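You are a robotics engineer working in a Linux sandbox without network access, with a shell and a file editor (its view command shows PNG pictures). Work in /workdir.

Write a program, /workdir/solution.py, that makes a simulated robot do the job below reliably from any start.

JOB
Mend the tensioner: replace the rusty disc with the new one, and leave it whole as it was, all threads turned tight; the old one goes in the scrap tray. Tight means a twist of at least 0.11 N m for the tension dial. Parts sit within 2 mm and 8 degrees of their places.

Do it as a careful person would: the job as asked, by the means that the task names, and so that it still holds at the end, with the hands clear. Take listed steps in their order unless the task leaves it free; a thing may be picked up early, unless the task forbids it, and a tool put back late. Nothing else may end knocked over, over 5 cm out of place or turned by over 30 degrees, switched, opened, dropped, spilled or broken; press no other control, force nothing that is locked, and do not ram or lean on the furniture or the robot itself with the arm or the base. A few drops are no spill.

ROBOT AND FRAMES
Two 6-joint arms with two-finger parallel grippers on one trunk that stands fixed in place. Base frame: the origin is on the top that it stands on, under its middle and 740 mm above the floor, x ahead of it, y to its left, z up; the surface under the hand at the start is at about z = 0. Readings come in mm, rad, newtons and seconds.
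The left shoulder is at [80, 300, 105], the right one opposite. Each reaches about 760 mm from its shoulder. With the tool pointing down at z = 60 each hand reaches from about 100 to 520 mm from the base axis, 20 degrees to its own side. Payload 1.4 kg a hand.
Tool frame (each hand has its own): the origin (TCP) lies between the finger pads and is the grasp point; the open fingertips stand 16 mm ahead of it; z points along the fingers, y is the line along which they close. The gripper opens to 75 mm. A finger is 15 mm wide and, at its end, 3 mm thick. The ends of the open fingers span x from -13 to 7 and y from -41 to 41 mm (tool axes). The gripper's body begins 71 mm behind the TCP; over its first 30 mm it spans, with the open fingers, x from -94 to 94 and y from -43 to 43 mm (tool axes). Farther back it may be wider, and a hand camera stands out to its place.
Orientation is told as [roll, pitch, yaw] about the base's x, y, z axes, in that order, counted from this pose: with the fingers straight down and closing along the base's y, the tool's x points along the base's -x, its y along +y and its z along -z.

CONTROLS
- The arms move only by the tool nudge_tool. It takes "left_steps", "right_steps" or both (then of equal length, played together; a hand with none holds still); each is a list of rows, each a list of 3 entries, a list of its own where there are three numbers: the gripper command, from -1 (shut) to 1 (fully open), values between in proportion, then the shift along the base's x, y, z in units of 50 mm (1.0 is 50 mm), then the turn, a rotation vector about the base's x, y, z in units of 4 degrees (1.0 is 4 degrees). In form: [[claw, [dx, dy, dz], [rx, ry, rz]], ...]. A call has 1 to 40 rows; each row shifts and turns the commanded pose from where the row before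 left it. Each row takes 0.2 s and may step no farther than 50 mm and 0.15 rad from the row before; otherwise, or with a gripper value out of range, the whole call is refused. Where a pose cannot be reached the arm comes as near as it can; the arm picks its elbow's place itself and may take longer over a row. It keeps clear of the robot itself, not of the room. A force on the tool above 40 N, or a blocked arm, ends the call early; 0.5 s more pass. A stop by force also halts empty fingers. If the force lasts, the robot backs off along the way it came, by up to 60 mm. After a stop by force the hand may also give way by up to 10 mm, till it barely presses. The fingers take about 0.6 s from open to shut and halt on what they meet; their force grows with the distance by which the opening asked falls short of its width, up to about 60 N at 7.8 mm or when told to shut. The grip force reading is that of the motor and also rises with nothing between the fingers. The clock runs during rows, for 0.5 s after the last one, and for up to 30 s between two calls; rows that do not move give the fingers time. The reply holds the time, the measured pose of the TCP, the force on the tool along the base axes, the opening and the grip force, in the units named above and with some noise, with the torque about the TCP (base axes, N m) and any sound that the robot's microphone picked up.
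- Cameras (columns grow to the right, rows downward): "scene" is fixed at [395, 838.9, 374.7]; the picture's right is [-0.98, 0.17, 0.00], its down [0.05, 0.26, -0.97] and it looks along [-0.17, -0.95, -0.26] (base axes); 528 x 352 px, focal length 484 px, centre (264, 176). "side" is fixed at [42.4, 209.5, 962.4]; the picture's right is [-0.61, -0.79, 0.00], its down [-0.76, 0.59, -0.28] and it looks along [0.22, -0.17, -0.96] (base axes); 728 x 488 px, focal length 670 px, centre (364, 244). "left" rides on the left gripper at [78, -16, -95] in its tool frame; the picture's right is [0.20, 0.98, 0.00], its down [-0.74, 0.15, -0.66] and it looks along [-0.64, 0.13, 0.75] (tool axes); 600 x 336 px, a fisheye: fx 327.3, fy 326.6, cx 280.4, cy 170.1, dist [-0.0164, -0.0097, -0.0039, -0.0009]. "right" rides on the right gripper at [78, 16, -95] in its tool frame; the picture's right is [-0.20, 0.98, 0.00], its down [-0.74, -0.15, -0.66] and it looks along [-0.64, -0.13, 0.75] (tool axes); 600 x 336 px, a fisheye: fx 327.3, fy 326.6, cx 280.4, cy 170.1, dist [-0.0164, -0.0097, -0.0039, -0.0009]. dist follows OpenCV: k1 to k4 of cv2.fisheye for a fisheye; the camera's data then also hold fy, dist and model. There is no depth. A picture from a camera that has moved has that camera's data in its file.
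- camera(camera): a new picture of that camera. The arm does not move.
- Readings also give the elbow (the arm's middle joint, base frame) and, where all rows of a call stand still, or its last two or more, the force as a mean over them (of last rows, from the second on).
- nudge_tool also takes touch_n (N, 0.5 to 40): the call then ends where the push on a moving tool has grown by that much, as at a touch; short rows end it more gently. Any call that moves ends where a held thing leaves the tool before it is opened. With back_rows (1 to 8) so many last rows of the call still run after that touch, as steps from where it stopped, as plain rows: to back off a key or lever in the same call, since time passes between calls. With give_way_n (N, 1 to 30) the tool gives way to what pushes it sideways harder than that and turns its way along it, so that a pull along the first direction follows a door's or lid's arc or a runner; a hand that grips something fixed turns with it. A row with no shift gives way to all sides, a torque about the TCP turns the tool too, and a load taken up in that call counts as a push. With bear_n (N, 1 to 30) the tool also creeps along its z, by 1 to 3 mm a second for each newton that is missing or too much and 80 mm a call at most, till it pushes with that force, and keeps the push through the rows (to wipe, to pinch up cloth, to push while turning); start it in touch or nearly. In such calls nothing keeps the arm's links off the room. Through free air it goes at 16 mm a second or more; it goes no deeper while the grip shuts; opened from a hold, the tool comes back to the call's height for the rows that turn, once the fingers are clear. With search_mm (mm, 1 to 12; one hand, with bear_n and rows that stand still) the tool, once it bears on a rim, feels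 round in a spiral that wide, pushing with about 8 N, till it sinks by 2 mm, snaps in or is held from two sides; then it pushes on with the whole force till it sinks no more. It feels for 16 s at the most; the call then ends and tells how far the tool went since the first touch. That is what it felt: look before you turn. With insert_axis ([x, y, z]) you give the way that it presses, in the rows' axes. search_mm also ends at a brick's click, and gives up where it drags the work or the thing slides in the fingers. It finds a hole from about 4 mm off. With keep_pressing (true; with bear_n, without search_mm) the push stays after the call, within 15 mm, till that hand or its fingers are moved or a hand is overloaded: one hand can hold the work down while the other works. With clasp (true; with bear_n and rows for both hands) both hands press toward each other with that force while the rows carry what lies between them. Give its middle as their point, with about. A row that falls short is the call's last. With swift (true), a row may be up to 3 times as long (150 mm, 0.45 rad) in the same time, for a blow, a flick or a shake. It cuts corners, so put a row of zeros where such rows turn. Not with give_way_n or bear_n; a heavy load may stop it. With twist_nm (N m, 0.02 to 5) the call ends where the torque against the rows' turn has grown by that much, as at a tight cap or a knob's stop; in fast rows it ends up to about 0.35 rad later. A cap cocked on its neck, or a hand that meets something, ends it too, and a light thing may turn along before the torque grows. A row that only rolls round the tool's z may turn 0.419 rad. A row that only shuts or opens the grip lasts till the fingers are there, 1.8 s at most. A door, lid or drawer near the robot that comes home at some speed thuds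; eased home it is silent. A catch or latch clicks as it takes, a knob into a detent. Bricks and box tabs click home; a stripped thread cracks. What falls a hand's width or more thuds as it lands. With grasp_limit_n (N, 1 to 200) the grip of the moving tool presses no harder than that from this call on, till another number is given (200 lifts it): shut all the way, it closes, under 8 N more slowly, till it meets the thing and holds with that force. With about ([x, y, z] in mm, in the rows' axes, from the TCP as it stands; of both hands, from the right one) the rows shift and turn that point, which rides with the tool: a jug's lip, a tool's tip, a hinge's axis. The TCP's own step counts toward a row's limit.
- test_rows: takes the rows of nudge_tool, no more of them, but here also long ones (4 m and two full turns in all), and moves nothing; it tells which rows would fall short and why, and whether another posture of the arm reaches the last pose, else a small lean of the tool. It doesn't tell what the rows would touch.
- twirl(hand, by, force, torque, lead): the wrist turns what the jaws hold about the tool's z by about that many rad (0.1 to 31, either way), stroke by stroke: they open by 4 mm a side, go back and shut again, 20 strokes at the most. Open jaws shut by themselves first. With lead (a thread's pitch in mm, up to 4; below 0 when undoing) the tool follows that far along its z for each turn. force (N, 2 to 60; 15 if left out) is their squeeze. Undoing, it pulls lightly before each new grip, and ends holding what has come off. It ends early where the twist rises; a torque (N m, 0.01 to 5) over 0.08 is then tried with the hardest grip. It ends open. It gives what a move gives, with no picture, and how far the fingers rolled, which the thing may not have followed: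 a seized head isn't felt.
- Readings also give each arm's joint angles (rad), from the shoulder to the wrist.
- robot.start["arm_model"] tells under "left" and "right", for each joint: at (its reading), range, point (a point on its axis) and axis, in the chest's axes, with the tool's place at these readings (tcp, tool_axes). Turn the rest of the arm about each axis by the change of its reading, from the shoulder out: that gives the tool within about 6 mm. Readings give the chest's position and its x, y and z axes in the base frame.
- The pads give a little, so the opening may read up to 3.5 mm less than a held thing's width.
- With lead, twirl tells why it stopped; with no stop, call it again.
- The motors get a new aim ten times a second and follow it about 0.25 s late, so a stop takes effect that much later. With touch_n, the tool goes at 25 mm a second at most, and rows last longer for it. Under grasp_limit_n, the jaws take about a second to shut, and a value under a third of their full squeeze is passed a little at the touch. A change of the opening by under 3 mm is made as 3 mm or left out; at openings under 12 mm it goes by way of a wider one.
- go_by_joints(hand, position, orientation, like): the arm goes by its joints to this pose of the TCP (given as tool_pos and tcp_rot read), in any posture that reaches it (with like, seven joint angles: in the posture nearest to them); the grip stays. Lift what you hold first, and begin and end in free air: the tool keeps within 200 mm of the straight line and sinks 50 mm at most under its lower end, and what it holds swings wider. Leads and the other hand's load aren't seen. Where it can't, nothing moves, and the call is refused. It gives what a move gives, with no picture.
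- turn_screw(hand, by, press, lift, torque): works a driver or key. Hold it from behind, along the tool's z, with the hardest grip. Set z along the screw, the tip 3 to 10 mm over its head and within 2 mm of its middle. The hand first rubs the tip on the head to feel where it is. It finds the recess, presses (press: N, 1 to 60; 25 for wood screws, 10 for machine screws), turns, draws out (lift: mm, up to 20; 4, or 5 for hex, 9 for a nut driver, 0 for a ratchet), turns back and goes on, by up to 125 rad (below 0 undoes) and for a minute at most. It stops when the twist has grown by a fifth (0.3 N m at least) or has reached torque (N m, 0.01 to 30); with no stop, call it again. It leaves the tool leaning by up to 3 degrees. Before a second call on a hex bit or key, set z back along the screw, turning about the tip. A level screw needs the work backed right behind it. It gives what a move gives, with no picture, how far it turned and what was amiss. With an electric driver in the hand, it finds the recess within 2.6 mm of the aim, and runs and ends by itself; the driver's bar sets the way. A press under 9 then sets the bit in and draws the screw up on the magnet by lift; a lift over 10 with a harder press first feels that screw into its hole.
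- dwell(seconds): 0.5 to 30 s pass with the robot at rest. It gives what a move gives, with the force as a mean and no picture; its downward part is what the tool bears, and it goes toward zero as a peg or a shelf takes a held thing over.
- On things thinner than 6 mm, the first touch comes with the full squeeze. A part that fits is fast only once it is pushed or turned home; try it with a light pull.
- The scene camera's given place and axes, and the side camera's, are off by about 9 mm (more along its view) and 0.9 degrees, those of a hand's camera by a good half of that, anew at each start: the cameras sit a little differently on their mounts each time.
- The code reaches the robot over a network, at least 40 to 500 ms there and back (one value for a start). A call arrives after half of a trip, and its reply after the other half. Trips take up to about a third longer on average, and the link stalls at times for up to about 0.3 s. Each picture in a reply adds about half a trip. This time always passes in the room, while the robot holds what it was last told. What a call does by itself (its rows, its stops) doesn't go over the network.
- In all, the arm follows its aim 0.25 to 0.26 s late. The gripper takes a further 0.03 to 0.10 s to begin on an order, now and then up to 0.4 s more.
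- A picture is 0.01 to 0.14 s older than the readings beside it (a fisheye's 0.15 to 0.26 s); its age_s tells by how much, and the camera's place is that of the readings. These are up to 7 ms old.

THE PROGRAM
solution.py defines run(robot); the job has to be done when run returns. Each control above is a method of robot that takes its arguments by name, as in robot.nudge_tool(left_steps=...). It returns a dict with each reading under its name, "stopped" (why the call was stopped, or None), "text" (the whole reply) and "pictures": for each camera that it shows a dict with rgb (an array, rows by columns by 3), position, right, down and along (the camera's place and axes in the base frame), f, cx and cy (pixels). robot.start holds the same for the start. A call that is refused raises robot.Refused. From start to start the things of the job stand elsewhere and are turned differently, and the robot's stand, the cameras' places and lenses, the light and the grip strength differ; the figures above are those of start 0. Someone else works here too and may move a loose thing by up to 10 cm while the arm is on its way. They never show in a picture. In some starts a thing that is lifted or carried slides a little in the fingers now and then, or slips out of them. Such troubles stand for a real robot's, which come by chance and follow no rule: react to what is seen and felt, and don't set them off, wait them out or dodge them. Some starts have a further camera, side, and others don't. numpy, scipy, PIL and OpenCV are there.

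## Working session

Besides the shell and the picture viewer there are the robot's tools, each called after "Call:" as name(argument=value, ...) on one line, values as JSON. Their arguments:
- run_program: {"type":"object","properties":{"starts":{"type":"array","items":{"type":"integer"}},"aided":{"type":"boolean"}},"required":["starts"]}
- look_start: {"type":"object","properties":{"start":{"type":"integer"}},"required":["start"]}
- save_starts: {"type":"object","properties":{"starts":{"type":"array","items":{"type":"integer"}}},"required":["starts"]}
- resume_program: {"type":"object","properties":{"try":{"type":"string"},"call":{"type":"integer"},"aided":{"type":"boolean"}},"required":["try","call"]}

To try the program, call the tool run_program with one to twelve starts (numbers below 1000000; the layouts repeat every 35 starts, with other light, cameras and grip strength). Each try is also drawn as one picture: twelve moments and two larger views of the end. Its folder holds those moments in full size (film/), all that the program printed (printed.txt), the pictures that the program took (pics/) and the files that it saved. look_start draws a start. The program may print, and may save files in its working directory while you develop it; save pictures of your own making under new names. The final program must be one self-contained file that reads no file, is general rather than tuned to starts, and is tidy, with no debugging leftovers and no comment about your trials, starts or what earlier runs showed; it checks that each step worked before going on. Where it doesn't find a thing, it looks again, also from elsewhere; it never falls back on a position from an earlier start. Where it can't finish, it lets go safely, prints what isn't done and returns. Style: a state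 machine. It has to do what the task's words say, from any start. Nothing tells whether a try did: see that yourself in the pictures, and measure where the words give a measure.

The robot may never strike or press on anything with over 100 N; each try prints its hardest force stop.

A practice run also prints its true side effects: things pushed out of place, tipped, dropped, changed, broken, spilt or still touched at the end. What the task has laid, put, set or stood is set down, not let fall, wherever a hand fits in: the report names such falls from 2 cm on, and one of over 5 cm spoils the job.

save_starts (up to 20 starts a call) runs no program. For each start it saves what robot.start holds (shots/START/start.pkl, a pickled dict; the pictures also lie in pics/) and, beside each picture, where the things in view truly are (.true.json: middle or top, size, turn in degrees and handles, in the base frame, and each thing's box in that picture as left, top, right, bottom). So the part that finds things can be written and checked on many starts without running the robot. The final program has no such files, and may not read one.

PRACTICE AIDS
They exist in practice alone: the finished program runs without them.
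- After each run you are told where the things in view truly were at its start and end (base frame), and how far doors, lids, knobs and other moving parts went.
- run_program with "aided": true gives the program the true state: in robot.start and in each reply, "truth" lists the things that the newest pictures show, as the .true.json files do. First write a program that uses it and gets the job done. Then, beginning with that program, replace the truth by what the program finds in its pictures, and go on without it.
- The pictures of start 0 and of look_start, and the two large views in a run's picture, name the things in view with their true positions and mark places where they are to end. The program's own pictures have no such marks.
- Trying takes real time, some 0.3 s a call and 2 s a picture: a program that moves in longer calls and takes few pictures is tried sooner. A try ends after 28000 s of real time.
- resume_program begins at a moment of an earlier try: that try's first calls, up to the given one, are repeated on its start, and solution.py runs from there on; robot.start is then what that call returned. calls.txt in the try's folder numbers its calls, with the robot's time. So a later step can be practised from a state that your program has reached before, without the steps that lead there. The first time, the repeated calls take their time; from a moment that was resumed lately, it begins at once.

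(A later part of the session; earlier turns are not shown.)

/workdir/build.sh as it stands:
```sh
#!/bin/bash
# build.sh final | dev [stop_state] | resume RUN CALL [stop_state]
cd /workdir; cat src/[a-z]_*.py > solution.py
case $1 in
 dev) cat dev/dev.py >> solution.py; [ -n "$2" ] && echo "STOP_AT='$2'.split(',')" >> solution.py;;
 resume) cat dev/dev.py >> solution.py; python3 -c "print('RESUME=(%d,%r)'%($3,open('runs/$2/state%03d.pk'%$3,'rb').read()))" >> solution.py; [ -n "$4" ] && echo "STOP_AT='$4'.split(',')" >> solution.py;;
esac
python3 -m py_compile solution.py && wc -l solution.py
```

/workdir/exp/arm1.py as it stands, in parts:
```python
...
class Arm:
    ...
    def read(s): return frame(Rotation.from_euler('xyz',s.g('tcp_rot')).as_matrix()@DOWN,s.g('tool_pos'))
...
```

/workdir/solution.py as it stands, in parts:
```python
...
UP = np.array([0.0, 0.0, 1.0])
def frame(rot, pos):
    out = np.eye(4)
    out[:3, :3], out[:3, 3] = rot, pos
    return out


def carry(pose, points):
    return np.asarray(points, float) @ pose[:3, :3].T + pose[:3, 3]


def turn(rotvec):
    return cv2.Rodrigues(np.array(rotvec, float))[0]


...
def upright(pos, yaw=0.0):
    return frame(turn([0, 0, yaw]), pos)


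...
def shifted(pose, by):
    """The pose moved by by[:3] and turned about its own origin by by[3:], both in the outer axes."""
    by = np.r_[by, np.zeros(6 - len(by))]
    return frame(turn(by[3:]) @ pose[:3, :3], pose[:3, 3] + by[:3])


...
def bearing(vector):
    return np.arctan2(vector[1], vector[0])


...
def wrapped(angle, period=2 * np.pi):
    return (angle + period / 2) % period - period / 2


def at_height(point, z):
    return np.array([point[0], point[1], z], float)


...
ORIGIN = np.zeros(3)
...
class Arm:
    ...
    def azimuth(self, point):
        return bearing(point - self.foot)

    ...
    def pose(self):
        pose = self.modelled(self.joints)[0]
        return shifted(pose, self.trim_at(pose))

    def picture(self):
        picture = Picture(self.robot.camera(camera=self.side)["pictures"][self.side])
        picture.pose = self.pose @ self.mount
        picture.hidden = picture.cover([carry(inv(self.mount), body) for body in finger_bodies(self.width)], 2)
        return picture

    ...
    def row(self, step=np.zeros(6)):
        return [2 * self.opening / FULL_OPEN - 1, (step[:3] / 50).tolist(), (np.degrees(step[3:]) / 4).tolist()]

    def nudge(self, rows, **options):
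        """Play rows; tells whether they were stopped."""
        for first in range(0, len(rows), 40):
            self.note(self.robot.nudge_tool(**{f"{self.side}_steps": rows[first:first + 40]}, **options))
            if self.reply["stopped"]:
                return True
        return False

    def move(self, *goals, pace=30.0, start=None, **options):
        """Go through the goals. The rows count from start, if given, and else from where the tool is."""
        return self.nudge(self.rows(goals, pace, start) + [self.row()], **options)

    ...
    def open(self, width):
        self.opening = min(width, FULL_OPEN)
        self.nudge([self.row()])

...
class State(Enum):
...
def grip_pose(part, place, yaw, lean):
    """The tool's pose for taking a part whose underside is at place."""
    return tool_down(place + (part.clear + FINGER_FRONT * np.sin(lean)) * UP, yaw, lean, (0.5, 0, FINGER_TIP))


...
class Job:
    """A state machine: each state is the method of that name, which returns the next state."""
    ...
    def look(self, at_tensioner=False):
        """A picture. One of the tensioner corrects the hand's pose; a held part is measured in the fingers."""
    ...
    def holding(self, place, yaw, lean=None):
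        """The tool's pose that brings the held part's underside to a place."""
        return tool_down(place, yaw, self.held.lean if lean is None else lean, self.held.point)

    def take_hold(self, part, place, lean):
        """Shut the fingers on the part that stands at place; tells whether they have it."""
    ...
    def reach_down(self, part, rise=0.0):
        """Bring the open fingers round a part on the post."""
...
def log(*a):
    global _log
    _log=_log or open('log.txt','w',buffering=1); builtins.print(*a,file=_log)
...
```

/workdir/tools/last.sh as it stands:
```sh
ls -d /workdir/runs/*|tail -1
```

Call:
resume_program(try="016_start12", call=147, aided=true)

```text
start 12: the program ran to its end; ended at 398 s after 81 calls; force stops 0; side effects: tension upper0 is still touched; picture: runs/020_start12/film.png
truly, at the start (base frame, mm): new disc middle [258.0, 353.0, 13.0], turned -91.0 degrees; disc middle [275.0, 162.0, 61.0], turned -90.0 degrees; release collar middle [275.0, 162.0, 70.0], turned -90.0 degrees; tension spring middle [275.0, 162.0, 82.0], turned -90.0 degrees; spring collar middle [275.0, 162.0, 94.0], turned -90.0 degrees; felt washer middle [275.0, 78.0, 44.0], turned -90.0 degrees; disc middle [275.0, 78.0, 51.0], turned -90.0 degrees; disc middle [275.0, 78.0, 61.0], turned -90.0 degrees; release collar middle [275.0, 78.0, 70.0], turned -90.0 degrees; tension spring middle [275.0, 78.0, 82.0], turned -90.0 degrees; spring collar middle [275.0, 78.0, 94.0], turned -90.0 degrees; tension dial middle [275.0, 162.0, 106.0], turned -90.0 degrees; tension dial middle [275.0, 78.0, 106.0], turned -90.0 degrees; rusty disc middle [275.0, 162.0, 51.0], turned -90.0 degrees; scrap tray top [305.0, -110.0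, 4.0], turned -90.0 degrees; leaflet middle [545.0, 82.0, 133.0], turned -74.0 degrees
truly, at the end (base frame, mm): new disc middle [258.0, 353.0, 13.0], turned -91.0 degrees; disc middle [275.0, 162.0, 61.0], turned -89.0 degrees; release collar middle [269.0, 434.0, 4.0], turned -25.0 degrees; tension spring middle [187.0, 409.0, 8.0], turned -17.0 degrees; spring collar middle [193.0, -13.0, 4.0], turned -123.0 degrees; felt washer middle [275.0, 78.0, 44.0], turned -90.0 degrees; disc middle [275.0, 78.0, 51.0], turned -90.0 degrees; disc middle [275.0, 78.0, 61.0], turned -90.0 degrees; release collar middle [275.0, 78.0, 70.0], turned -90.0 degrees; tension spring middle [275.0, 78.0, 82.0], turned -90.0 degrees; spring collar middle [275.0, 78.0, 94.0], turned -90.0 degrees; tension dial middle [154.0, 141.0, 8.0], turned -43.0 degrees; tension dial middle [275.0, 78.0, 106.0], turned -90.0 degrees; rusty disc middle [275.0, 162.0, 51.0], turned -89.0 degrees; scrap tray top [305.0, -110.0, 4.0], turned -90.0 degrees; spares rest middle [258.0, 353.0, 8.0], turned -91.0 degrees
Not done: the rusty disc is not in the scrap tray; the stack is not built up with the new disc; the dial has not been turned tight.
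```

```bash
cd /workdir && grep TRUTH $(sh tools/last.sh)/log.txt
```

```text
TRUTH 155 held 273.2 None [('d', 56.0, -90.0), ('r', 46.0, -90.0)]
TRUTH 157 roll seated 275.9 None [('d', 56.0, -90.0), ('r', 46.0, -90.0)]
TRUTH 159 up 278.3 None [('d', 70.0, -90.0), ('r', 60.0, -90.0)]
TRUTH 161 shake8 280.9 None [('d', 73.0, -90.0), ('r', 63.0, -90.0)]
TRUTH 163 side3 283.8 None [('d', 72.0, -89.0), ('r', 62.0, -89.0)]
TRUTH 165 slowroll 288.1 None [('d', 72.0, -89.0), ('r', 62.0, -89.0)]
TRUTH 167 roll 290.7 None [('d', 71.0, -90.0), ('r', 61.0, -90.0)]
TRUTH 169 roll 293.4 None [('d', 73.0, -90.0), ('r', 63.0, -90.0)]
TRUTH 171 roll 296.0 None [('d', 71.0, -90.0), ('r', 61.0, -90.0)]
TRUTH pressed [1.8, -0.8, 3.5]
TRUTH 175 up 305.6 None [('d', 67.0, -90.0), ('r', 57.0, -90.0)]
TRUTH 177 slowroll 309.8 None [('d', 70.0, -89.0), ('r', 60.0, -89.0)]
TRUTH 179 roll 312.5 None [('d', 69.0, -90.0), ('r', 59.0, -90.0)]
TRUTH 181 roll 315.1 None [('d', 69.0, -90.0), ('r', 60.0, -90.0)]
TRUTH 183 roll 317.8 None [('d', 69.0, -90.0), ('r', 59.0, -90.0)]
TRUTH pressed [0.5, -1.0, 2.9]
TRUTH 187 up 327.5 None [('d', 67.0, -89.0), ('r', 57.0, -89.0)]
TRUTH 189 roll 330.1 None [('d', 68.0, -90.0), ('r', 58.0, -90.0)]
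TRUTH 191 roll 332.8 None [('d', 67.0, -90.0), ('r', 57.0, -90.0)]
TRUTH 193 roll 335.4 None [('d', 69.0, -90.0), ('r', 59.0, -90.0)]
TRUTH pressed [0.0, 0.4, 2.3]
TRUTH 197 up 344.8 None [('d', 67.0, -89.0), ('r', 57.0, -89.0)]
TRUTH 199 side3 347.6 None [('d', 69.0, -89.0), ('r', 59.0, -89.0)]
TRUTH 201 roll 350.3 None [('d', 70.0, -90.0), ('r', 60.0, -90.0)]
TRUTH 203 roll 352.9 None [('d', 70.0, -90.0), ('r', 60.0, -90.0)]
TRUTH 205 roll 355.6 None [('d', 69.0, -90.0), ('r', 59.0, -90.0)]
TRUTH pressed [1.1, -0.1, 2.3]
TRUTH 209 up 365.0 None [('d', 68.0, -90.0), ('r', 58.0, -90.0)]
TRUTH 211 roll 367.7 None [('d', 70.0, -90.0), ('r', 60.0, -90.0)]
TRUTH 213 roll 370.3 None [('d', 70.0, -90.0), ('r', 60.0, -90.0)]
TRUTH 215 roll 373.0 None [('d', 70.0, -90.0), ('r', 60.0, -90.0)]
TRUTH pressed [1.5, -0.1, 4.7]
TRUTH 219 up 382.7 None [('d', 68.0, -89.0), ('r', 58.0, -89.0)]
TRUTH 221 roll 385.3 None [('d', 70.0, -90.0), ('r', 60.0, -90.0)]
TRUTH 223 roll 388.0 None [('d', 70.0, -90.0), ('r', 60.0, -90.0)]
TRUTH 225 roll 390.6 None [('d', 68.0, -90.0), ('r', 58.0, -90.0)]
TRUTH pressed [0.2, -1.0, 3.0]
```

```bash
cd /workdir && cat > exp/cling4.py <<'E'

def _tr(s,tag):
    s.arm.picture(); c=s.robot.last_cam
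    T=[t for t in c['truth'] if t['name'] in('disc','rusty disc','felt washer') and t['centre'][1]>120]
    log('TRUTH',_calls[0],tag,s.arm.reply['time'],s.arm.reply.get('heard'),s.arm.reply['left_wrist_force'],[(t['name'][0],t['foot_top_z'][0],t['yaw']) for t in T])
    r=[t for t in T if t['name']=='rusty disc']
    return not(r and r[0]['centre'][2]<53)
def take_off(s):
    s._state='TAKE_OFF'; a=s.arm
    part=s.stack[-1]; s.reach_down(part); s.take_hold(part,at_height(s.post,part.seat),s.lean); s.stack.pop(); _tr(s,'held')
    R=lambda *v:a.row(np.array(v,float))
    Z=R(0,0,0,0,0,0)
    a.nudge([R(0,0,0,0,0,.07)]*3+[Z]); _tr(s,'roll seated')
    a.nudge([R(0,0,-2,0,0,0)]*5+[Z]); _tr(s,'press')
    a.nudge([R(0,0,0,0,0,.07)]*3+[Z]); _tr(s,'roll pressed')
    a.nudge([R(0,0,2,0,0,0)]*14+[Z]); 
    if _tr(s,'up'):
        a.nudge([R(0,2,0,0,0,0)]*3+[Z]+[R(0,0,0,0,0,-.07)]*6+[R(0,-2,0,0,0,0)]*3+[Z])
        if _tr(s,'side+roll'):
            for z in (109,111):
                a.move(s.holding(at_height(s.post,z),a.azimuth(s.post)),pace=5); s.look(True); _tr(s,'tip')
            a.nudge([R(0,2,0,0,0,0)]*3+[Z]); _tr(s,'shear')
    return State.DONE
Job.take_off=take_off
E
./build.sh resume 016_start12 147; cat exp/cling4.py >> solution.py
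```

```text
1456 solution.py
```

Call:
resume_program(try="016_start12", call=147, aided=true)

```text
start 12: the program ran to its end; ended at 292 s after 27 calls; force stops 0; side effects: tension upper0 is still touched; tension worn does not stay where it was left; picture: runs/021_start12/film.png
truly, at the start (base frame, mm): new disc middle [258.0, 353.0, 13.0], turned -91.0 degrees; disc middle [275.0, 162.0, 61.0], turned -90.0 degrees; release collar middle [275.0, 162.0, 70.0], turned -90.0 degrees; tension spring middle [275.0, 162.0, 82.0], turned -90.0 degrees; spring collar middle [275.0, 162.0, 94.0], turned -90.0 degrees; felt washer middle [275.0, 78.0, 44.0], turned -90.0 degrees; disc middle [275.0, 78.0, 51.0], turned -90.0 degrees; disc middle [275.0, 78.0, 61.0], turned -90.0 degrees; release collar middle [275.0, 78.0, 70.0], turned -90.0 degrees; tension spring middle [275.0, 78.0, 82.0], turned -90.0 degrees; spring collar middle [275.0, 78.0, 94.0], turned -90.0 degrees; tension dial middle [275.0, 162.0, 106.0], turned -90.0 degrees; tension dial middle [275.0, 78.0, 106.0], turned -90.0 degrees; rusty disc middle [275.0, 162.0, 51.0], turned -90.0 degrees; scrap tray top [305.0, -110.0, 4.0], turned -90.0 degrees; leaflet middle [545.0, 82.0, 133.0], turned -74.0 degrees
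truly, at the end (base frame, mm): felt washer middle [275.0, 162.0, 99.0], turned -90.0 degrees; new disc middle [258.0, 353.0, 13.0], turned -91.0 degrees; disc middle [276.0, 162.0, 116.0], turned -90.0 degrees; release collar middle [269.0, 434.0, 4.0], turned -25.0 degrees; tension spring middle [187.0, 409.0, 8.0], turned -17.0 degrees; spring collar middle [193.0, -13.0, 4.0], turned -123.0 degrees; disc middle [275.0, 78.0, 51.0], turned -90.0 degrees; disc middle [275.0, 78.0, 61.0], turned -90.0 degrees; release collar middle [275.0, 78.0, 70.0], turned -90.0 degrees; tension spring middle [275.0, 78.0, 82.0], turned -90.0 degrees; spring collar middle [275.0, 78.0, 94.0], turned -90.0 degrees; tension dial middle [154.0, 141.0, 8.0], turned -43.0 degrees; tension dial middle [275.0, 78.0, 106.0], turned -90.0 degrees; rusty disc middle [275.0, 162.0, 106.0], turned -90.0 degrees; scrap tray top [305.0, -110.0, 4.0], turned -90.0 degrees; spares rest middle [258.0, 353.0, 8.0], turned -91.0 degrees
Not done: the rusty disc is not in the scrap tray; the stack is not built up with the new disc; the dial has not been turned tight.
```

```bash
cd /workdir && grep TRUTH $(sh tools/last.sh)/log.txt
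```

```text
TRUTH 155 held 273.2 None [0.1, 0.2, -0.4] [('d', 56.0, -90.0), ('r', 46.0, -90.0)]
TRUTH 157 roll seated 274.9 None [-0.2, 1.0, -0.4] [('d', 56.0, -78.0), ('r', 46.0, -78.0)]
TRUTH 159 press 276.9 None [0.7, -0.7, 8.1] [('d', 56.0, -78.0), ('r', 46.0, -78.0)]
TRUTH 161 roll pressed 278.5 None [-0.1, 1.0, 8.0] [('d', 56.0, -67.0), ('r', 46.0, -67.0)]
TRUTH 163 up 282.4 None [-0.1, -0.1, -0.4] [('d', 71.0, -66.0), ('r', 61.0, -66.0)]
TRUTH 165 side+roll 286.0 None [-0.4, -0.7, -0.9] [('d', 72.0, -89.0), ('r', 62.0, -89.0)]
TRUTH 168 tip 288.7 None [-0.6, 0.6, 0.8] [('d', 107.0, -90.0), ('r', 97.0, -90.0)]
TRUTH 171 tip 290.1 None [-0.4, 1.2, -1.2] [('d', 110.0, -90.0), ('r', 100.0, -90.0)]
TRUTH 173 shear 292.0 None [0.0, -0.6, -0.6] [('d', 110.0, -90.0), ('r', 100.0, -90.0)]
```

```bash
cd /workdir && python3 - <<'E'
s=open('exp/cling4.py').read()
s=s[:s.index("    a.nudge([R(0,0,0,0,0,.07)]*3")]+'''    a.move(s.holding(at_height(s.post,70),a.azimuth(s.post)),pace=3)
    if _tr(s,'up'):
        for ang in (.05,.1,.15,.22):
            P=a.pose; c=carry(P,s.held.point); axis=P[:3,0]
            g=[upright(c)@frame(turn(axis*k*ang),ORIGIN)@upright(-c)@P for k in(0,1,-1,0)]
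            for i in (1,2,3):
                a.move(g[i],start=g[i-1],pace=8); hang=_tr(s,f'rock {ang} {i} {a.reply["left_wrist_torque"]}')
            if not hang: break
        else:
            for z in (109,111):
                a.move(s.holding(at_height(s.post,z),a.azimuth(s.post)),pace=5); s.look(True); _tr(s,'tip')
            for i in range(5):
                a.nudge([R(0,2,0,0,0,0)]*2+[Z])
                if not _tr(s,'shear'): break
    return State.DONE
Job.take_off=take_off
'''
open('exp/cling5.py','w').write(s)
E
./build.sh resume 016_start12 147; cat exp/cling5.py >> solution.py
```

```text
1456 solution.py
```

Call:
resume_program(try="016_start12", call=147, aided=true)

```text
start 12: the program ran to its end; ended at 281 s after 17 calls; force stops 0; side effects: tension upper0 is still touched; picture: runs/022_start12/film.png
truly, at the start (base frame, mm): new disc middle [258.0, 353.0, 13.0], turned -91.0 degrees; disc middle [275.0, 162.0, 61.0], turned -90.0 degrees; release collar middle [275.0, 162.0, 70.0], turned -90.0 degrees; tension spring middle [275.0, 162.0, 82.0], turned -90.0 degrees; spring collar middle [275.0, 162.0, 94.0], turned -90.0 degrees; felt washer middle [275.0, 78.0, 44.0], turned -90.0 degrees; disc middle [275.0, 78.0, 51.0], turned -90.0 degrees; disc middle [275.0, 78.0, 61.0], turned -90.0 degrees; release collar middle [275.0, 78.0, 70.0], turned -90.0 degrees; tension spring middle [275.0, 78.0, 82.0], turned -90.0 degrees; spring collar middle [275.0, 78.0, 94.0], turned -90.0 degrees; tension dial middle [275.0, 162.0, 106.0], turned -90.0 degrees; tension dial middle [275.0, 78.0, 106.0], turned -90.0 degrees; rusty disc middle [275.0, 162.0, 51.0], turned -90.0 degrees; scrap tray top [305.0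, -110.0, 4.0], turned -90.0 degrees; leaflet middle [545.0, 82.0, 133.0], turned -74.0 degrees
truly, at the end (base frame, mm): new disc middle [258.0, 353.0, 13.0], turned -91.0 degrees; disc middle [275.0, 162.0, 73.0], turned -90.0 degrees; release collar middle [269.0, 434.0, 4.0], turned -25.0 degrees; tension spring middle [187.0, 409.0, 8.0], turned -17.0 degrees; spring collar middle [193.0, -13.0, 4.0], turned -123.0 degrees; felt washer middle [275.0, 78.0, 44.0], turned -90.0 degrees; disc middle [275.0, 78.0, 51.0], turned -90.0 degrees; disc middle [275.0, 78.0, 61.0], turned -90.0 degrees; release collar middle [275.0, 78.0, 70.0], turned -90.0 degrees; tension spring middle [275.0, 78.0, 82.0], turned -90.0 degrees; spring collar middle [275.0, 78.0, 94.0], turned -90.0 degrees; tension dial middle [154.0, 141.0, 8.0], turned -43.0 degrees; tension dial middle [275.0, 78.0, 106.0], turned -90.0 degrees; rusty disc middle [275.0, 162.0, 51.0], turned -90.0 degrees; scrap tray top [305.0, -110.0, 4.0], turned -90.0 degrees; spares rest middle [258.0, 353.0, 8.0], turned -91.0 degrees
Not done: the rusty disc is not in the scrap tray; the stack is not built up with the new disc; the dial has not been turned tight.
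```

```bash
cd /workdir && grep TRUTH $(sh tools/last.sh)/log.txt
```

```text
TRUTH 155 held 273.2 None [0.2, -0.3, 0.9] [('d', 56.0, -90.0), ('r', 46.0, -90.0)]
TRUTH 157 up 275.5 None [-0.3, 1.0, -0.6] [('d', 65.0, -89.0), ('r', 56.0, -89.0)]
TRUTH 159 rock 0.05 1 [0.05, 0.0, 0.0] 276.9 None [0.6, 0.0, 0.1] [('d', 66.0, -90.0), ('r', 56.0, -90.0)]
TRUTH 161 rock 0.05 2 [0.01, 0.0, -0.04] 278.6 None [0.1, 1.4, 0.0] [('d', 67.0, -89.0), ('r', 57.0, -89.0)]
TRUTH 163 rock 0.05 3 [0.04, -0.04, 0.02] 280.1 None [0.4, -0.6, -1.0] [('d', 68.0, -90.0), ('r', 46.0, -90.0)]
```

```bash
cd /workdir && python3 - <<'E'
s=open('exp/cling4.py').read()
s=s[:s.index("    a.nudge([R(0,0,0,0,0,.07)]*3")]+'''    for trial in range(14):
        a.move(s.holding(at_height(s.post,72),a.azimuth(s.post)),pace=3)
        if _tr(s,'up'):
            for ang in (.12,.12,.2,.2):
                P=a.pose; c=carry(P,s.held.point); axis=P[:3,0]
                g=[upright(c)@frame(turn(axis*k*ang),ORIGIN)@upright(-c)@P for k in(1,-1,0)]
                a.move(*g,pace=10)
                if not _tr(s,f'rock {ang}'): break
        a.move(s.holding(at_height(s.post,46),a.azimuth(s.post)),pace=2,touch_n=5)
        T=s.robot.last_cam['truth']; y=[[t['yaw'] for t in T if t['name']==n and t['centre'][1]>120 and t['centre'][2]>40][0] for n in('disc','rusty disc')]
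        a.nudge([R(0,0,-2,0,0,0)]*2+[Z]*3+[R(0,0,0,0,0,.02),R(0,0,0,0,0,-.04),R(0,0,0,0,0,.02),Z])
    return State.DONE
Job.take_off=take_off
'''
open('exp/cling6.py','w').write(s)
E
./build.sh resume 016_start12 147; cat exp/cling6.py >> solution.py
```

```text
1456 solution.py
```

Call:
resume_program(try="016_start12", call=147, aided=true)

```text
start 12: the program ran to its end; ended at 361 s after 71 calls; force stops 0; side effects: none; picture: runs/023_start12/film.png
truly, at the start (base frame, mm): new disc middle [258.0, 353.0, 13.0], turned -91.0 degrees; disc middle [275.0, 162.0, 61.0], turned -90.0 degrees; release collar middle [275.0, 162.0, 70.0], turned -90.0 degrees; tension spring middle [275.0, 162.0, 82.0], turned -90.0 degrees; spring collar middle [275.0, 162.0, 94.0], turned -90.0 degrees; felt washer middle [275.0, 78.0, 44.0], turned -90.0 degrees; disc middle [275.0, 78.0, 51.0], turned -90.0 degrees; disc middle [275.0, 78.0, 61.0], turned -90.0 degrees; release collar middle [275.0, 78.0, 70.0], turned -90.0 degrees; tension spring middle [275.0, 78.0, 82.0], turned -90.0 degrees; spring collar middle [275.0, 78.0, 94.0], turned -90.0 degrees; tension dial middle [275.0, 162.0, 106.0], turned -90.0 degrees; tension dial middle [275.0, 78.0, 106.0], turned -90.0 degrees; rusty disc middle [275.0, 162.0, 51.0], turned -90.0 degrees; scrap tray top [305.0, -110.0, 4.0], turned -90.0 degrees; leaflet middle [545.0, 82.0, 133.0], turned -74.0 degrees
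truly, at the end (base frame, mm): new disc middle [258.0, 353.0, 13.0], turned -91.0 degrees; disc middle [275.0, 162.0, 61.0], turned -102.0 degrees; release collar middle [269.0, 434.0, 4.0], turned -25.0 degrees; tension spring middle [187.0, 409.0, 8.0], turned -17.0 degrees; spring collar middle [193.0, -13.0, 4.0], turned -123.0 degrees; felt washer middle [275.0, 78.0, 44.0], turned -90.0 degrees; disc middle [275.0, 78.0, 51.0], turned -90.0 degrees; disc middle [275.0, 78.0, 61.0], turned -90.0 degrees; release collar middle [275.0, 78.0, 70.0], turned -90.0 degrees; tension spring middle [275.0, 78.0, 82.0], turned -90.0 degrees; spring collar middle [275.0, 78.0, 94.0], turned -90.0 degrees; tension dial middle [154.0, 141.0, 8.0], turned -43.0 degrees; tension dial middle [275.0, 78.0, 106.0], turned -90.0 degrees; rusty disc middle [275.0, 162.0, 51.0], turned -134.0 degrees; scrap tray top [305.0, -110.0, 4.0], turned -90.0 degrees; spares rest middle [258.0, 353.0, 8.0], turned -91.0 degrees
Not done: the rusty disc is not in the scrap tray; the stack is not built up with the new disc; the dial has not been turned tight.
```

```bash
cd /workdir && grep TRUTH $(sh tools/last.sh)/log.txt | sed -E 's/None \[[^]]*\]//; s/TRUTH //'
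```

```text
155 held 273.2  [('d', 56.0, -90.0), ('r', 46.0, -90.0)]
157 up 275.7  [('d', 68.0, -90.0), ('r', 46.0, -89.0)]
161 up 283.3  [('d', 67.0, -90.0), ('r', 57.0, -90.0)]
163 rock 0.12 286.8  [('f', 42.0, -89.0), ('d', 66.0, -89.0), ('r', 57.0, -89.0)]
165 rock 0.12 290.3  [('f', 42.0, -89.0), ('d', 66.0, -89.0), ('r', 56.0, -89.0)]
167 rock 0.2 295.4  [('d', 56.0, -102.0), ('r', 46.0, -134.0)]
171 up 300.5  [('d', 56.0, -102.0), ('r', 46.0, -134.0)]
175 up 305.4  [('d', 56.0, -102.0), ('r', 46.0, -134.0)]
179 up 310.6  [('d', 56.0, -102.0), ('r', 46.0, -134.0)]
183 up 315.9  [('d', 56.0, -102.0), ('r', 46.0, -134.0)]
187 up 321.0  [('d', 56.0, -102.0), ('r', 46.0, -134.0)]
191 up 326.0  [('d', 56.0, -102.0), ('r', 46.0, -134.0)]
195 up 331.1  [('d', 56.0, -102.0), ('r', 46.0, -134.0)]
199 up 336.3  [('d', 56.0, -102.0), ('r', 46.0, -134.0)]
203 up 341.5  [('d', 56.0, -102.0), ('r', 46.0, -134.0)]
207 up 346.4  [('d', 56.0, -102.0), ('r', 46.0, -134.0)]
211 up 351.4  [('d', 56.0, -102.0), ('r', 46.0, -134.0)]
215 up 356.3  [('d', 56.0, -102.0), ('r', 46.0, -134.0)]
```

```bash
cd /workdir && python3 - <<'E'
s=open('exp/cling4.py').read()
s=s[:s.index("    a.nudge([R(0,0,0,0,0,.07)]*3")]+'''    for trial in range(16):
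        a.move(s.holding(at_height(s.post,73),a.azimuth(s.post)),pace=3)
        if _tr(s,'up'):
            s.held=None; a.open(part.width+16); _tr(s,'dropped')
            goal=grip_pose(part,at_height(s.post,part.seat),a.azimuth(s.post),0)
            a.move(shifted(goal,2*UP),pace=4); s.look(True); a.move(goal,pace=3)
            s.take_hold(part,at_height(s.post,part.seat),s.lean)
        else:
            T=s.robot.last_cam['truth']; y=[[t['yaw'] for t in T if t['name']==n and t['centre'][1]>120 and t['centre'][2]>40][0] for n in('disc','rusty disc')]
            if abs(y[0]-y[1])>.5: a.nudge([R(0,0,0,0,0,np.radians(y[1]-y[0])/3)]*3+[Z])
            a.move(s.holding(at_height(s.post,46),a.azimuth(s.post)+np.radians(y[1]-y[0])*0+wrapped(bearing(-a.pose[:3,0])-a.azimuth(s.post))),pace=2,touch_n=5)
            a.nudge([R(0,0,-1,0,0,0)]*2+[Z]*3)
    return State.DONE
Job.take_off=take_off
'''
s=s.replace("a.move(s.holding(at_height(s.post,73),a.azimuth(s.post)),pace=3)","a.move(s.holding(at_height(s.post,73),bearing(-a.pose[:3,0])),pace=3)")
open('exp/cling7.py','w').write(s)
E
./build.sh resume 016_start12 147; cat exp/cling7.py >> solution.py
```

```text
1456 solution.py
```

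Call:
resume_program(try="016_start12", call=147, aided=true)

```text
start 12: the program ran to its end; ended at 405 s after 124 calls; force stops 0; side effects: tension upper0 is still touched; picture: runs/024_start12/film.png
truly, at the start (base frame, mm): new disc middle [258.0, 353.0, 13.0], turned -91.0 degrees; disc middle [275.0, 162.0, 61.0], turned -90.0 degrees; release collar middle [275.0, 162.0, 70.0], turned -90.0 degrees; tension spring middle [275.0, 162.0, 82.0], turned -90.0 degrees; spring collar middle [275.0, 162.0, 94.0], turned -90.0 degrees; felt washer middle [275.0, 78.0, 44.0], turned -90.0 degrees; disc middle [275.0, 78.0, 51.0], turned -90.0 degrees; disc middle [275.0, 78.0, 61.0], turned -90.0 degrees; release collar middle [275.0, 78.0, 70.0], turned -90.0 degrees; tension spring middle [275.0, 78.0, 82.0], turned -90.0 degrees; spring collar middle [275.0, 78.0, 94.0], turned -90.0 degrees; tension dial middle [275.0, 162.0, 106.0], turned -90.0 degrees; tension dial middle [275.0, 78.0, 106.0], turned -90.0 degrees; rusty disc middle [275.0, 162.0, 51.0], turned -90.0 degrees; scrap tray top [305.0, -110.0, 4.0], turned -90.0 degrees; leaflet middle [545.0, 82.0, 133.0], turned -74.0 degrees
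truly, at the end (base frame, mm): new disc middle [258.0, 353.0, 13.0], turned -91.0 degrees; disc middle [275.0, 162.0, 61.0], turned -82.0 degrees; release collar middle [269.0, 434.0, 4.0], turned -25.0 degrees; tension spring middle [187.0, 409.0, 8.0], turned -17.0 degrees; spring collar middle [193.0, -13.0, 4.0], turned -123.0 degrees; felt washer middle [275.0, 78.0, 44.0], turned -90.0 degrees; disc middle [275.0, 78.0, 51.0], turned -90.0 degrees; disc middle [275.0, 78.0, 61.0], turned -90.0 degrees; release collar middle [275.0, 78.0, 70.0], turned -90.0 degrees; tension spring middle [275.0, 78.0, 82.0], turned -90.0 degrees; spring collar middle [275.0, 78.0, 94.0], turned -90.0 degrees; tension dial middle [154.0, 141.0, 8.0], turned -43.0 degrees; tension dial middle [275.0, 78.0, 106.0], turned -90.0 degrees; rusty disc middle [275.0, 162.0, 51.0], turned -82.0 degrees; scrap tray top [305.0, -110.0, 4.0], turned -90.0 degrees; spares rest middle [258.0, 353.0, 8.0], turned -91.0 degrees
Not done: the rusty disc is not in the scrap tray; the stack is not built up with the new disc; the dial has not been turned tight.
```

```bash
cd /workdir && grep TRUTH $(sh tools/last.sh)/log.txt | sed -E 's/(None|thud) \[[^]]*\]//; s/TRUTH //'
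```

```text
155 held 273.2  [('d', 56.0, -90.0), ('r', 46.0, -90.0)]
157 up 275.7  [('d', 68.0, -90.0), ('r', 58.0, -90.0)]
159 dropped 277.1  [('d', 56.0, -91.0), ('r', 46.0, -90.0)]
165 up 284.0  [('d', 69.0, -95.0), ('r', 46.0, -90.0)]
170 up 292.5  [('d', 68.0, -90.0), ('r', 58.0, -90.0)]
172 dropped 293.5  [('d', 56.0, -90.0), ('r', 46.0, -90.0)]
178 up 300.5  [('d', 71.0, -89.0), ('r', 46.0, -89.0)]
182 up 307.8  [('d', 68.0, -89.0), ('r', 58.0, -89.0)]
184 dropped 309.1  [('d', 56.0, -89.0), ('r', 46.0, -89.0)]
190 up 316.1  [('d', 70.0, -89.0), ('r', 60.0, -89.0)]
192 dropped 317.4  [('d', 56.0, -89.0), ('r', 46.0, -89.0)]
198 up 324.2  [('d', 72.0, -89.0), ('r', 62.0, -89.0)]
200 dropped 325.4  [('d', 56.0, -82.0), ('r', 46.0, -84.0)]
206 up 332.2  [('d', 71.0, -82.0), ('r', 46.0, -85.0)]
211 up 340.8  [('d', 67.0, -85.0), ('r', 57.0, -85.0)]
213 dropped 342.1  [('d', 56.0, -84.0), ('r', 46.0, -85.0)]
219 up 349.4  [('d', 70.0, -84.0), ('r', 60.0, -84.0)]
221 dropped 350.4  [('d', 56.0, -83.0), ('r', 46.0, -84.0)]
227 up 357.4  [('d', 70.0, -84.0), ('r', 60.0, -84.0)]
229 dropped 358.7  [('d', 56.0, -84.0), ('r', 46.0, -84.0)]
235 up 365.5  [('d', 69.0, -82.0), ('r', 59.0, -82.0)]
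237 dropped 366.7  [('d', 56.0, -82.0), ('r', 46.0, -82.0)]
243 up 373.9  [('d', 70.0, -82.0), ('r', 60.0, -82.0)]
245 dropped 375.2  [('d', 56.0, -82.0), ('r', 46.0, -82.0)]
251 up 381.8  [('d', 69.0, -84.0), ('r', 46.0, -82.0)]
256 up 390.3  [('d', 69.0, -82.0), ('r', 59.0, -82.0)]
258 dropped 391.5  [('d', 56.0, -82.0), ('r', 46.0, -82.0)]
264 up 398.4  [('d', 70.0, -82.0), ('r', 60.0, -82.0)]
266 dropped 399.6  [('d', 56.0, -82.0), ('r', 46.0, -82.0)]
```

```bash
cd /workdir && ls && wc -l src/*.py dev/*.py && cat build.sh && cat src/a_base.py
```

```text
__pycache__
build.sh
dev
exp
pics
runs
shots
solution.py
src
src_old
start0
tmp
tools
  308 src/a_base.py
  119 src/b_models.py
  138 src/c_parts.py
  181 src/d_arm.py
  607 src/e_job.py
  102 dev/dev.py
 1455 total
#!/bin/bash
# build.sh final | dev [stop_state] | resume RUN CALL [stop_state]
cd /workdir; cat src/[a-z]_*.py > solution.py
case $1 in
 dev) cat dev/dev.py >> solution.py; [ -n "$2" ] && echo "STOP_AT='$2'.split(',')" >> solution.py;;
 resume) cat dev/dev.py >> solution.py; python3 -c "print('RESUME=(%d,%r)'%($3,open('runs/$2/state%03d.pk'%$3,'rb').read()))" >> solution.py; [ -n "$4" ] && echo "STOP_AT='$4'.split(',')" >> solution.py;;
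esac
python3 -m py_compile solution.py && wc -l solution.py
"""Mend the needle tensioner: strip the post that carries the rusty disc, scrap that disc,
put the new one in its place, build the stack up again and turn the dial tight.

Lengths are in mm and angles in rad. The arm's readings are some millimetres and degrees off,
so every fine step is steered by the hand camera, which fits edge models of the tensioner,
of the fingers and of the parts to its pictures.
"""
from collections import Counter, namedtuple
from enum import Enum, auto

import cv2
import numpy as np
from numpy.linalg import inv, norm
from scipy import ndimage
from scipy.spatial.transform import Rotation

# ---------------------------------------------------------------- geometry

DOWN = np.diag([-1.0, 1.0, -1.0])
UP = np.array([0.0, 0.0, 1.0])


def frame(rot, pos):
    out = np.eye(4)
    out[:3, :3], out[:3, 3] = rot, pos
    return out


def carry(pose, points):
    return np.asarray(points, float) @ pose[:3, :3].T + pose[:3, 3]


def turn(rotvec):
    return cv2.Rodrigues(np.array(rotvec, float))[0]


def rotvec_of(rot):
    return Rotation.from_matrix(rot).as_rotvec()


def nearest_rotation(matrix):
    left, _, right = np.linalg.svd(np.array(matrix, float))
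    return left @ right


def upright(pos, yaw=0.0):
    return frame(turn([0, 0, yaw]), pos)


def tool_down(pos, yaw, lean=0.0, point=(0, 0, 0)):
    """A tool pose with the fingers down and this point of the tool at pos; lean swings the tips off the camera."""
    rot = turn([0, 0, yaw]) @ turn([0, -lean, 0]) @ DOWN
    return frame(rot, pos - rot @ point)


def shifted(pose, by):
    """The pose moved by by[:3] and turned about its own origin by by[3:], both in the outer axes."""
    by = np.r_[by, np.zeros(6 - len(by))]
    return frame(turn(by[3:]) @ pose[:3, :3], pose[:3, 3] + by[:3])


def gap(to, start):
    """The six numbers that shifted() needs to get from start to to."""
    return np.r_[to[:3, 3] - start[:3, 3], rotvec_of(to[:3, :3] @ start[:3, :3].T)]


def heading(angle):
    return np.array([np.cos(angle), np.sin(angle), 0.0])


def bearing(vector):
    return np.arctan2(vector[1], vector[0])


def apart(points, other):
    """Level distance between points."""
    return norm((np.asarray(points) - other)[..., :2], axis=-1)


def wrapped(angle, period=2 * np.pi):
    return (angle + period / 2) % period - period / 2


def at_height(point, z):
    return np.array([point[0], point[1], z], float)


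# ---------------------------------------------------------------- pictures

class Picture:
    """A white-balanced picture with its lens model and colour features."""

    def __init__(self, data):
        self.focal = np.array([data["f"], data.get("fy", data["f"])], float)
        self.centre = np.array([data["cx"], data["cy"]], float) - 0.5
        self.dist = data.get("dist") if data.get("model") == "fisheye" else None
        self.pose = frame(nearest_rotation(np.transpose([data["right"], data["down"], data["along"]])),
                          data["position"])
        raw = np.asarray(data["rgb"], np.float32)[..., :3]
        self.shape = raw.shape[:2]
        self.hidden = np.zeros(self.shape, np.uint8)
        pixels = raw[::3, ::3].reshape(-1, 3)
        light = pixels.sum(1)
        pixels = pixels[light >= np.median(light)]
        self.rgb = cv2.GaussianBlur(raw / np.maximum(np.median(pixels, 0), 1), (0, 0), 0.7)
        r, g, b = cv2.split(self.rgb)
        light = (r + g + b) / 3
        self.features = {"blue": b - 1.2 * r, "warm": r - b, "yellow": (r + g) / 2 - b, "green": g - (r + b) / 2,
                         "red": r - g, "light": light, "dark": -light}

    def tint(self, feature):
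        """A colour feature, made independent of the brightness."""
        return self.features[feature] / (self.features["light"] + 0.05)

    def project(self, points):
        """Pixels of points given in the camera's axes."""
        points = np.asarray(points, float)
        if self.dist is None:
            return points[..., :2] / np.maximum(points[..., 2:], 1e-3) * self.focal + self.centre
        radius = np.maximum(np.hypot(points[..., 0], points[..., 1]), 1e-9)
        angle = np.minimum(np.arctan2(radius, points[..., 2]), 1.35)
        return points[..., :2] * (angle * self._bend(angle) / radius)[..., None] * self.focal + self.centre

    def _bend(self, angle):
        square, k = angle * angle, self.dist
        return 1 + square * (k[0] + square * (k[1] + square * (k[2] + square * k[3])))

    def rays(self, pixels):
        """Unit rays, in the camera's axes, through pixels."""
        flat = (np.asarray(pixels, float) - self.centre) / self.focal
        radius = np.maximum(norm(flat, axis=-1), 1e-9)
        angle = np.arctan(radius)
        if self.dist is not None:
            angle = radius
            for _ in range(8):
                angle = radius / self._bend(np.minimum(angle, 1.35))
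        return np.concatenate([flat * (np.sin(angle) / radius)[..., None], np.cos(angle)[..., None]], -1)

    def pixels_of(self, points):
        return self.project(carry(inv(self.pose), points))

    def on_level(self, pixels, z):
        """Where the rays through pixels meet the level plane at height z."""
        rays = self.rays(pixels) @ self.pose[:3, :3].T
        return self.pose[:3, 3] + rays * ((z - self.pose[2, 3]) / np.minimum(rays[..., 2], -1e-3))[..., None]

    def inside(self, pixels, margin=0):
        return ((pixels >= margin) & (pixels <= np.array(self.shape[::-1]) - 1 - margin)).all(-1)

    def sample(self, image, pixels, outside=0.0):
        return ndimage.map_coordinates(image, [pixels[..., 1], pixels[..., 0]], order=1, cval=outside,
                                       output=np.float32)

    def shows(self, points):
        pixels = self.pixels_of(points)
        return self.inside(pixels, 2) & (self.sample(self.hidden, pixels) == 0)

    def blobs(self, mask, least):
        """The pixels of each patch of the mask that is not hidden and has at least so many."""
        count, labels, stats, _ = cv2.connectedComponentsWithStats((mask & (self.hidden == 0)).astype(np.uint8))
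        return [np.argwhere(labels == i)[:, ::-1] for i in range(1, count) if stats[i, cv2.CC_STAT_AREA] >= least]

    def cover(self, bodies, margin):
        """A mask of what convex bodies, given as points in the camera's axes, hide."""
        mask = np.zeros(self.shape, np.uint8)
        for body in bodies:
            cv2.fillConvexPoly(mask, cv2.convexHull(self.project(body).round().astype(np.int32)), 1)
        return cv2.dilate(mask, cv2.getStructuringElement(cv2.MORPH_ELLIPSE, (2 * margin + 1,) * 2))

    def slopes(self, feature, pixels, normals, reach):
        """How steeply a feature falls along each normal, in half pixels from -reach to reach."""
        steps = np.arange(-reach - 1, reach + 1.01, 0.5)
        points = pixels[:, None] + steps[None, :, None] * normals[:, None]
        sideways = (normals[:, ::-1] * [-1, 1])[:, None]
        images = cv2.split(self.rgb) if feature == "any" else [self.features[feature]]
        values = np.array([sum(self.sample(image, points + side * sideways) for side in (-1, 0, 1)) / 3
                           for image in images])
        falls = values[..., :-4] - values[..., 4:]
        return np.sqrt((falls ** 2).mean(0)) if feature == "any" else falls[0]

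    def steps(self, feature, pixels, normals, reach):
        """Offset and strength of the steepest fall of a feature along each normal."""
        falls = self.slopes(feature, pixels, normals, reach + 0.5)
        before, peak, after = falls[:, :-2], falls[:, 1:-1], falls[:, 2:]
        offsets = np.linspace(-reach, reach, peak.shape[1])
        peaks = np.where((peak >= before) & (peak >= after), peak, 0)
        pick = np.arange(len(pixels)), np.argmax(peaks * (1 - 0.4 * (offsets / reach) ** 2), 1)
        bend = np.minimum(before[pick] - 2 * peak[pick] + after[pick], -1e-9)
        return offsets[pick[1]] + 0.25 * np.clip((before[pick] - after[pick]) / bend, -1, 1), peaks[pick]


# ---------------------------------------------------------------- edge models and their fit

# Points on an edge, its direction there, the side on which the feature is high, and the layer:
# an edge is hidden where a mask is greater than its layer.
Edge = namedtuple("Edge", "feature points along inward layer")
Fit = namedtuple("Fit", "x pose hits share spread")


def line(feature, start, end, inward, count, layer=0):
    start, end = np.array(start, float), np.array(end, float)
    points = start + (np.arange(count)[:, None] + 0.5) / count * (end - start)
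    return Edge(feature, points, np.tile((end - start) / norm(end - start), (count, 1)),
                np.tile(np.array(inward, float), (count, 1)), layer)


def arc(feature, centre, radius, count, span=(0, 2 * np.pi), outside=False, layer=0):
    angles = span[0] + (span[1] - span[0]) * (np.arange(count) + 0.5) / count
    out = np.stack([np.cos(angles), np.sin(angles), 0 * angles], 1)
    return Edge(feature, np.array(centre, float) + radius * out, np.cross(UP, out), out if outside else -out, layer)


def drum_outline(feature, axis, radius, foot, top, eye, count=14, layer=0):
    """The outline of an upright cylinder as seen from eye, which is above it."""
    towards = eye[:2] - axis[:2]
    middle = bearing(towards)
    half = np.arccos(min(0.99, radius / max(norm(towards), 1e-6)))
    edges = [arc(feature, at_height(axis, foot), radius, count, (middle - 0.9 * half, middle + 0.9 * half),
                 layer=layer),
             arc(feature, at_height(axis, top), radius, count,
                 (middle + 1.1 * half, middle + 2 * np.pi - 1.1 * half), layer=layer)]
    if top - foot > 5:
        for side in (heading(middle + half), heading(middle - half)):
            edges.append(line(feature, at_height(axis, foot + 1) + radius * side,
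                              at_height(axis, top - 1) + radius * side, -side, 4, layer))
    return edges


def drum(axis, radius, foot, top):
    return np.concatenate([arc("", at_height(axis, z), radius, 16).points for z in (foot, top)])


def lay_edges(picture, edges, pose, mask):
    """Points, pixels, outward normals and features of the edge points that can be seen."""
    points, along, inward = (np.concatenate([getattr(edge, name) for edge in edges])
                             for name in ("points", "along", "inward"))
    features, layers = (np.concatenate([[getattr(edge, name)] * len(edge.points) for edge in edges])
                        for name in ("feature", "layer"))
    pixels = picture.project(carry(pose, points))
    tangents = picture.project(carry(pose, points + 0.1 * along)) - pixels
    normals = tangents[:, ::-1] * [-1, 1] / np.maximum(norm(tangents, axis=1), 1e-9)[:, None]
    normals *= -np.sign(((picture.project(carry(pose, points + 0.1 * inward)) - pixels) * normals).sum(1))[:, None]
    seen = picture.inside(pixels, 4)
    if mask is not None:
        seen &= picture.sample(mask, pixels) <= layers
    return points[seen], pixels[seen], normals[seen], features[seen]


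def fit_edges(picture, model, place, sigma, reaches, mask=None, start=None, contrast=0.04, tolerance=0.8):
    """Find the x for which the edges model(eye), put into the camera's axes by place(x), lie on the picture's.

    x is drawn towards zero with the spreads sigma; mask(pose) tells what is hidden.
    """
    sigma = np.array(sigma, float)
    x = np.zeros(len(sigma)) if start is None else np.array(start, float)
    hits, share, spread = 0, 0.0, sigma
    for reach in reaches:
        pose = place(x)
        points, pixels, normals, features = lay_edges(picture, model(inv(pose)[:3, 3]), pose,
                                                      mask(pose) if mask else None)
        offsets, strength = np.zeros((2, len(points)))
        for feature in set(features):
            same = features == feature
            offsets[same], strength[same] = picture.steps(feature, pixels[same], normals[same], reach)
        found = strength > contrast
        if found.sum() < 6:
            return Fit(x, pose, 0, 0.0, sigma)
        points, normals = points[found], normals[found]
        targets = (pixels[found] * normals).sum(1) + offsets[found]
        trust = np.minimum(strength[found] / (3 * contrast), 1)

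        def misses(values):
            return (picture.project(carry(place(values), points)) * normals).sum(1) - targets

        miss = misses(x)
        slope = np.array([(misses(x + step) - miss) * 1e3 for step in np.diag(sigma * 1e-3)]).T
        move = np.zeros(len(x))
        for scale in np.geomspace(reach / 2, max(reach / 6, 0.4), 6):
            weight = trust / (1 + ((miss + slope @ move) / scale) ** 2) / max(reach / 4, 0.7) ** 2
            information = slope.T @ (slope * weight[:, None]) + np.eye(len(x))
            move = -np.linalg.solve(information, slope.T @ (weight * miss) + x / sigma)
        x = x + move * sigma
        hits = int((abs(misses(x)) < tolerance).sum())
        share, spread = hits / len(found), np.sqrt(np.diag(inv(information))) * sigma
    return Fit(x, place(x), hits, share, spread)


def best_shift(picture, edges, pose, shifts, mask=None, cap=0.25, width=1.2):
    """Which of the shifts (in the camera's axes) lays the edges on the clearest steps."""
    points, _, normals, features = lay_edges(picture, edges, pose, mask)
    score = np.zeros(len(shifts))
    for feature in set(features):
        same = features == feature
        pixels = picture.project(carry(pose, points[same])[None] + shifts[:, None])
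        images = cv2.split(picture.rgb) if feature == "any" else [picture.features[feature]]
        falls = np.array([picture.sample(image, pixels - width * normals[same])
                          - picture.sample(image, pixels + width * normals[same]) for image in images])
        falls = np.sqrt((falls ** 2).mean(0)) if feature == "any" else falls[0]
        score += (np.clip(falls, -cap, cap) * picture.inside(pixels, 2 + width)).sum(1)
    return shifts[np.argmax(score)]


def grid(*axes):
    """All points of a grid; each axis is given as (reach, pitch)."""
    ticks = [np.arange(-int(reach / pitch), int(reach / pitch) + 1) * pitch for reach, pitch in axes]
    return np.stack(np.meshgrid(*ticks), -1).reshape(-1, len(axes)).astype(float)
```

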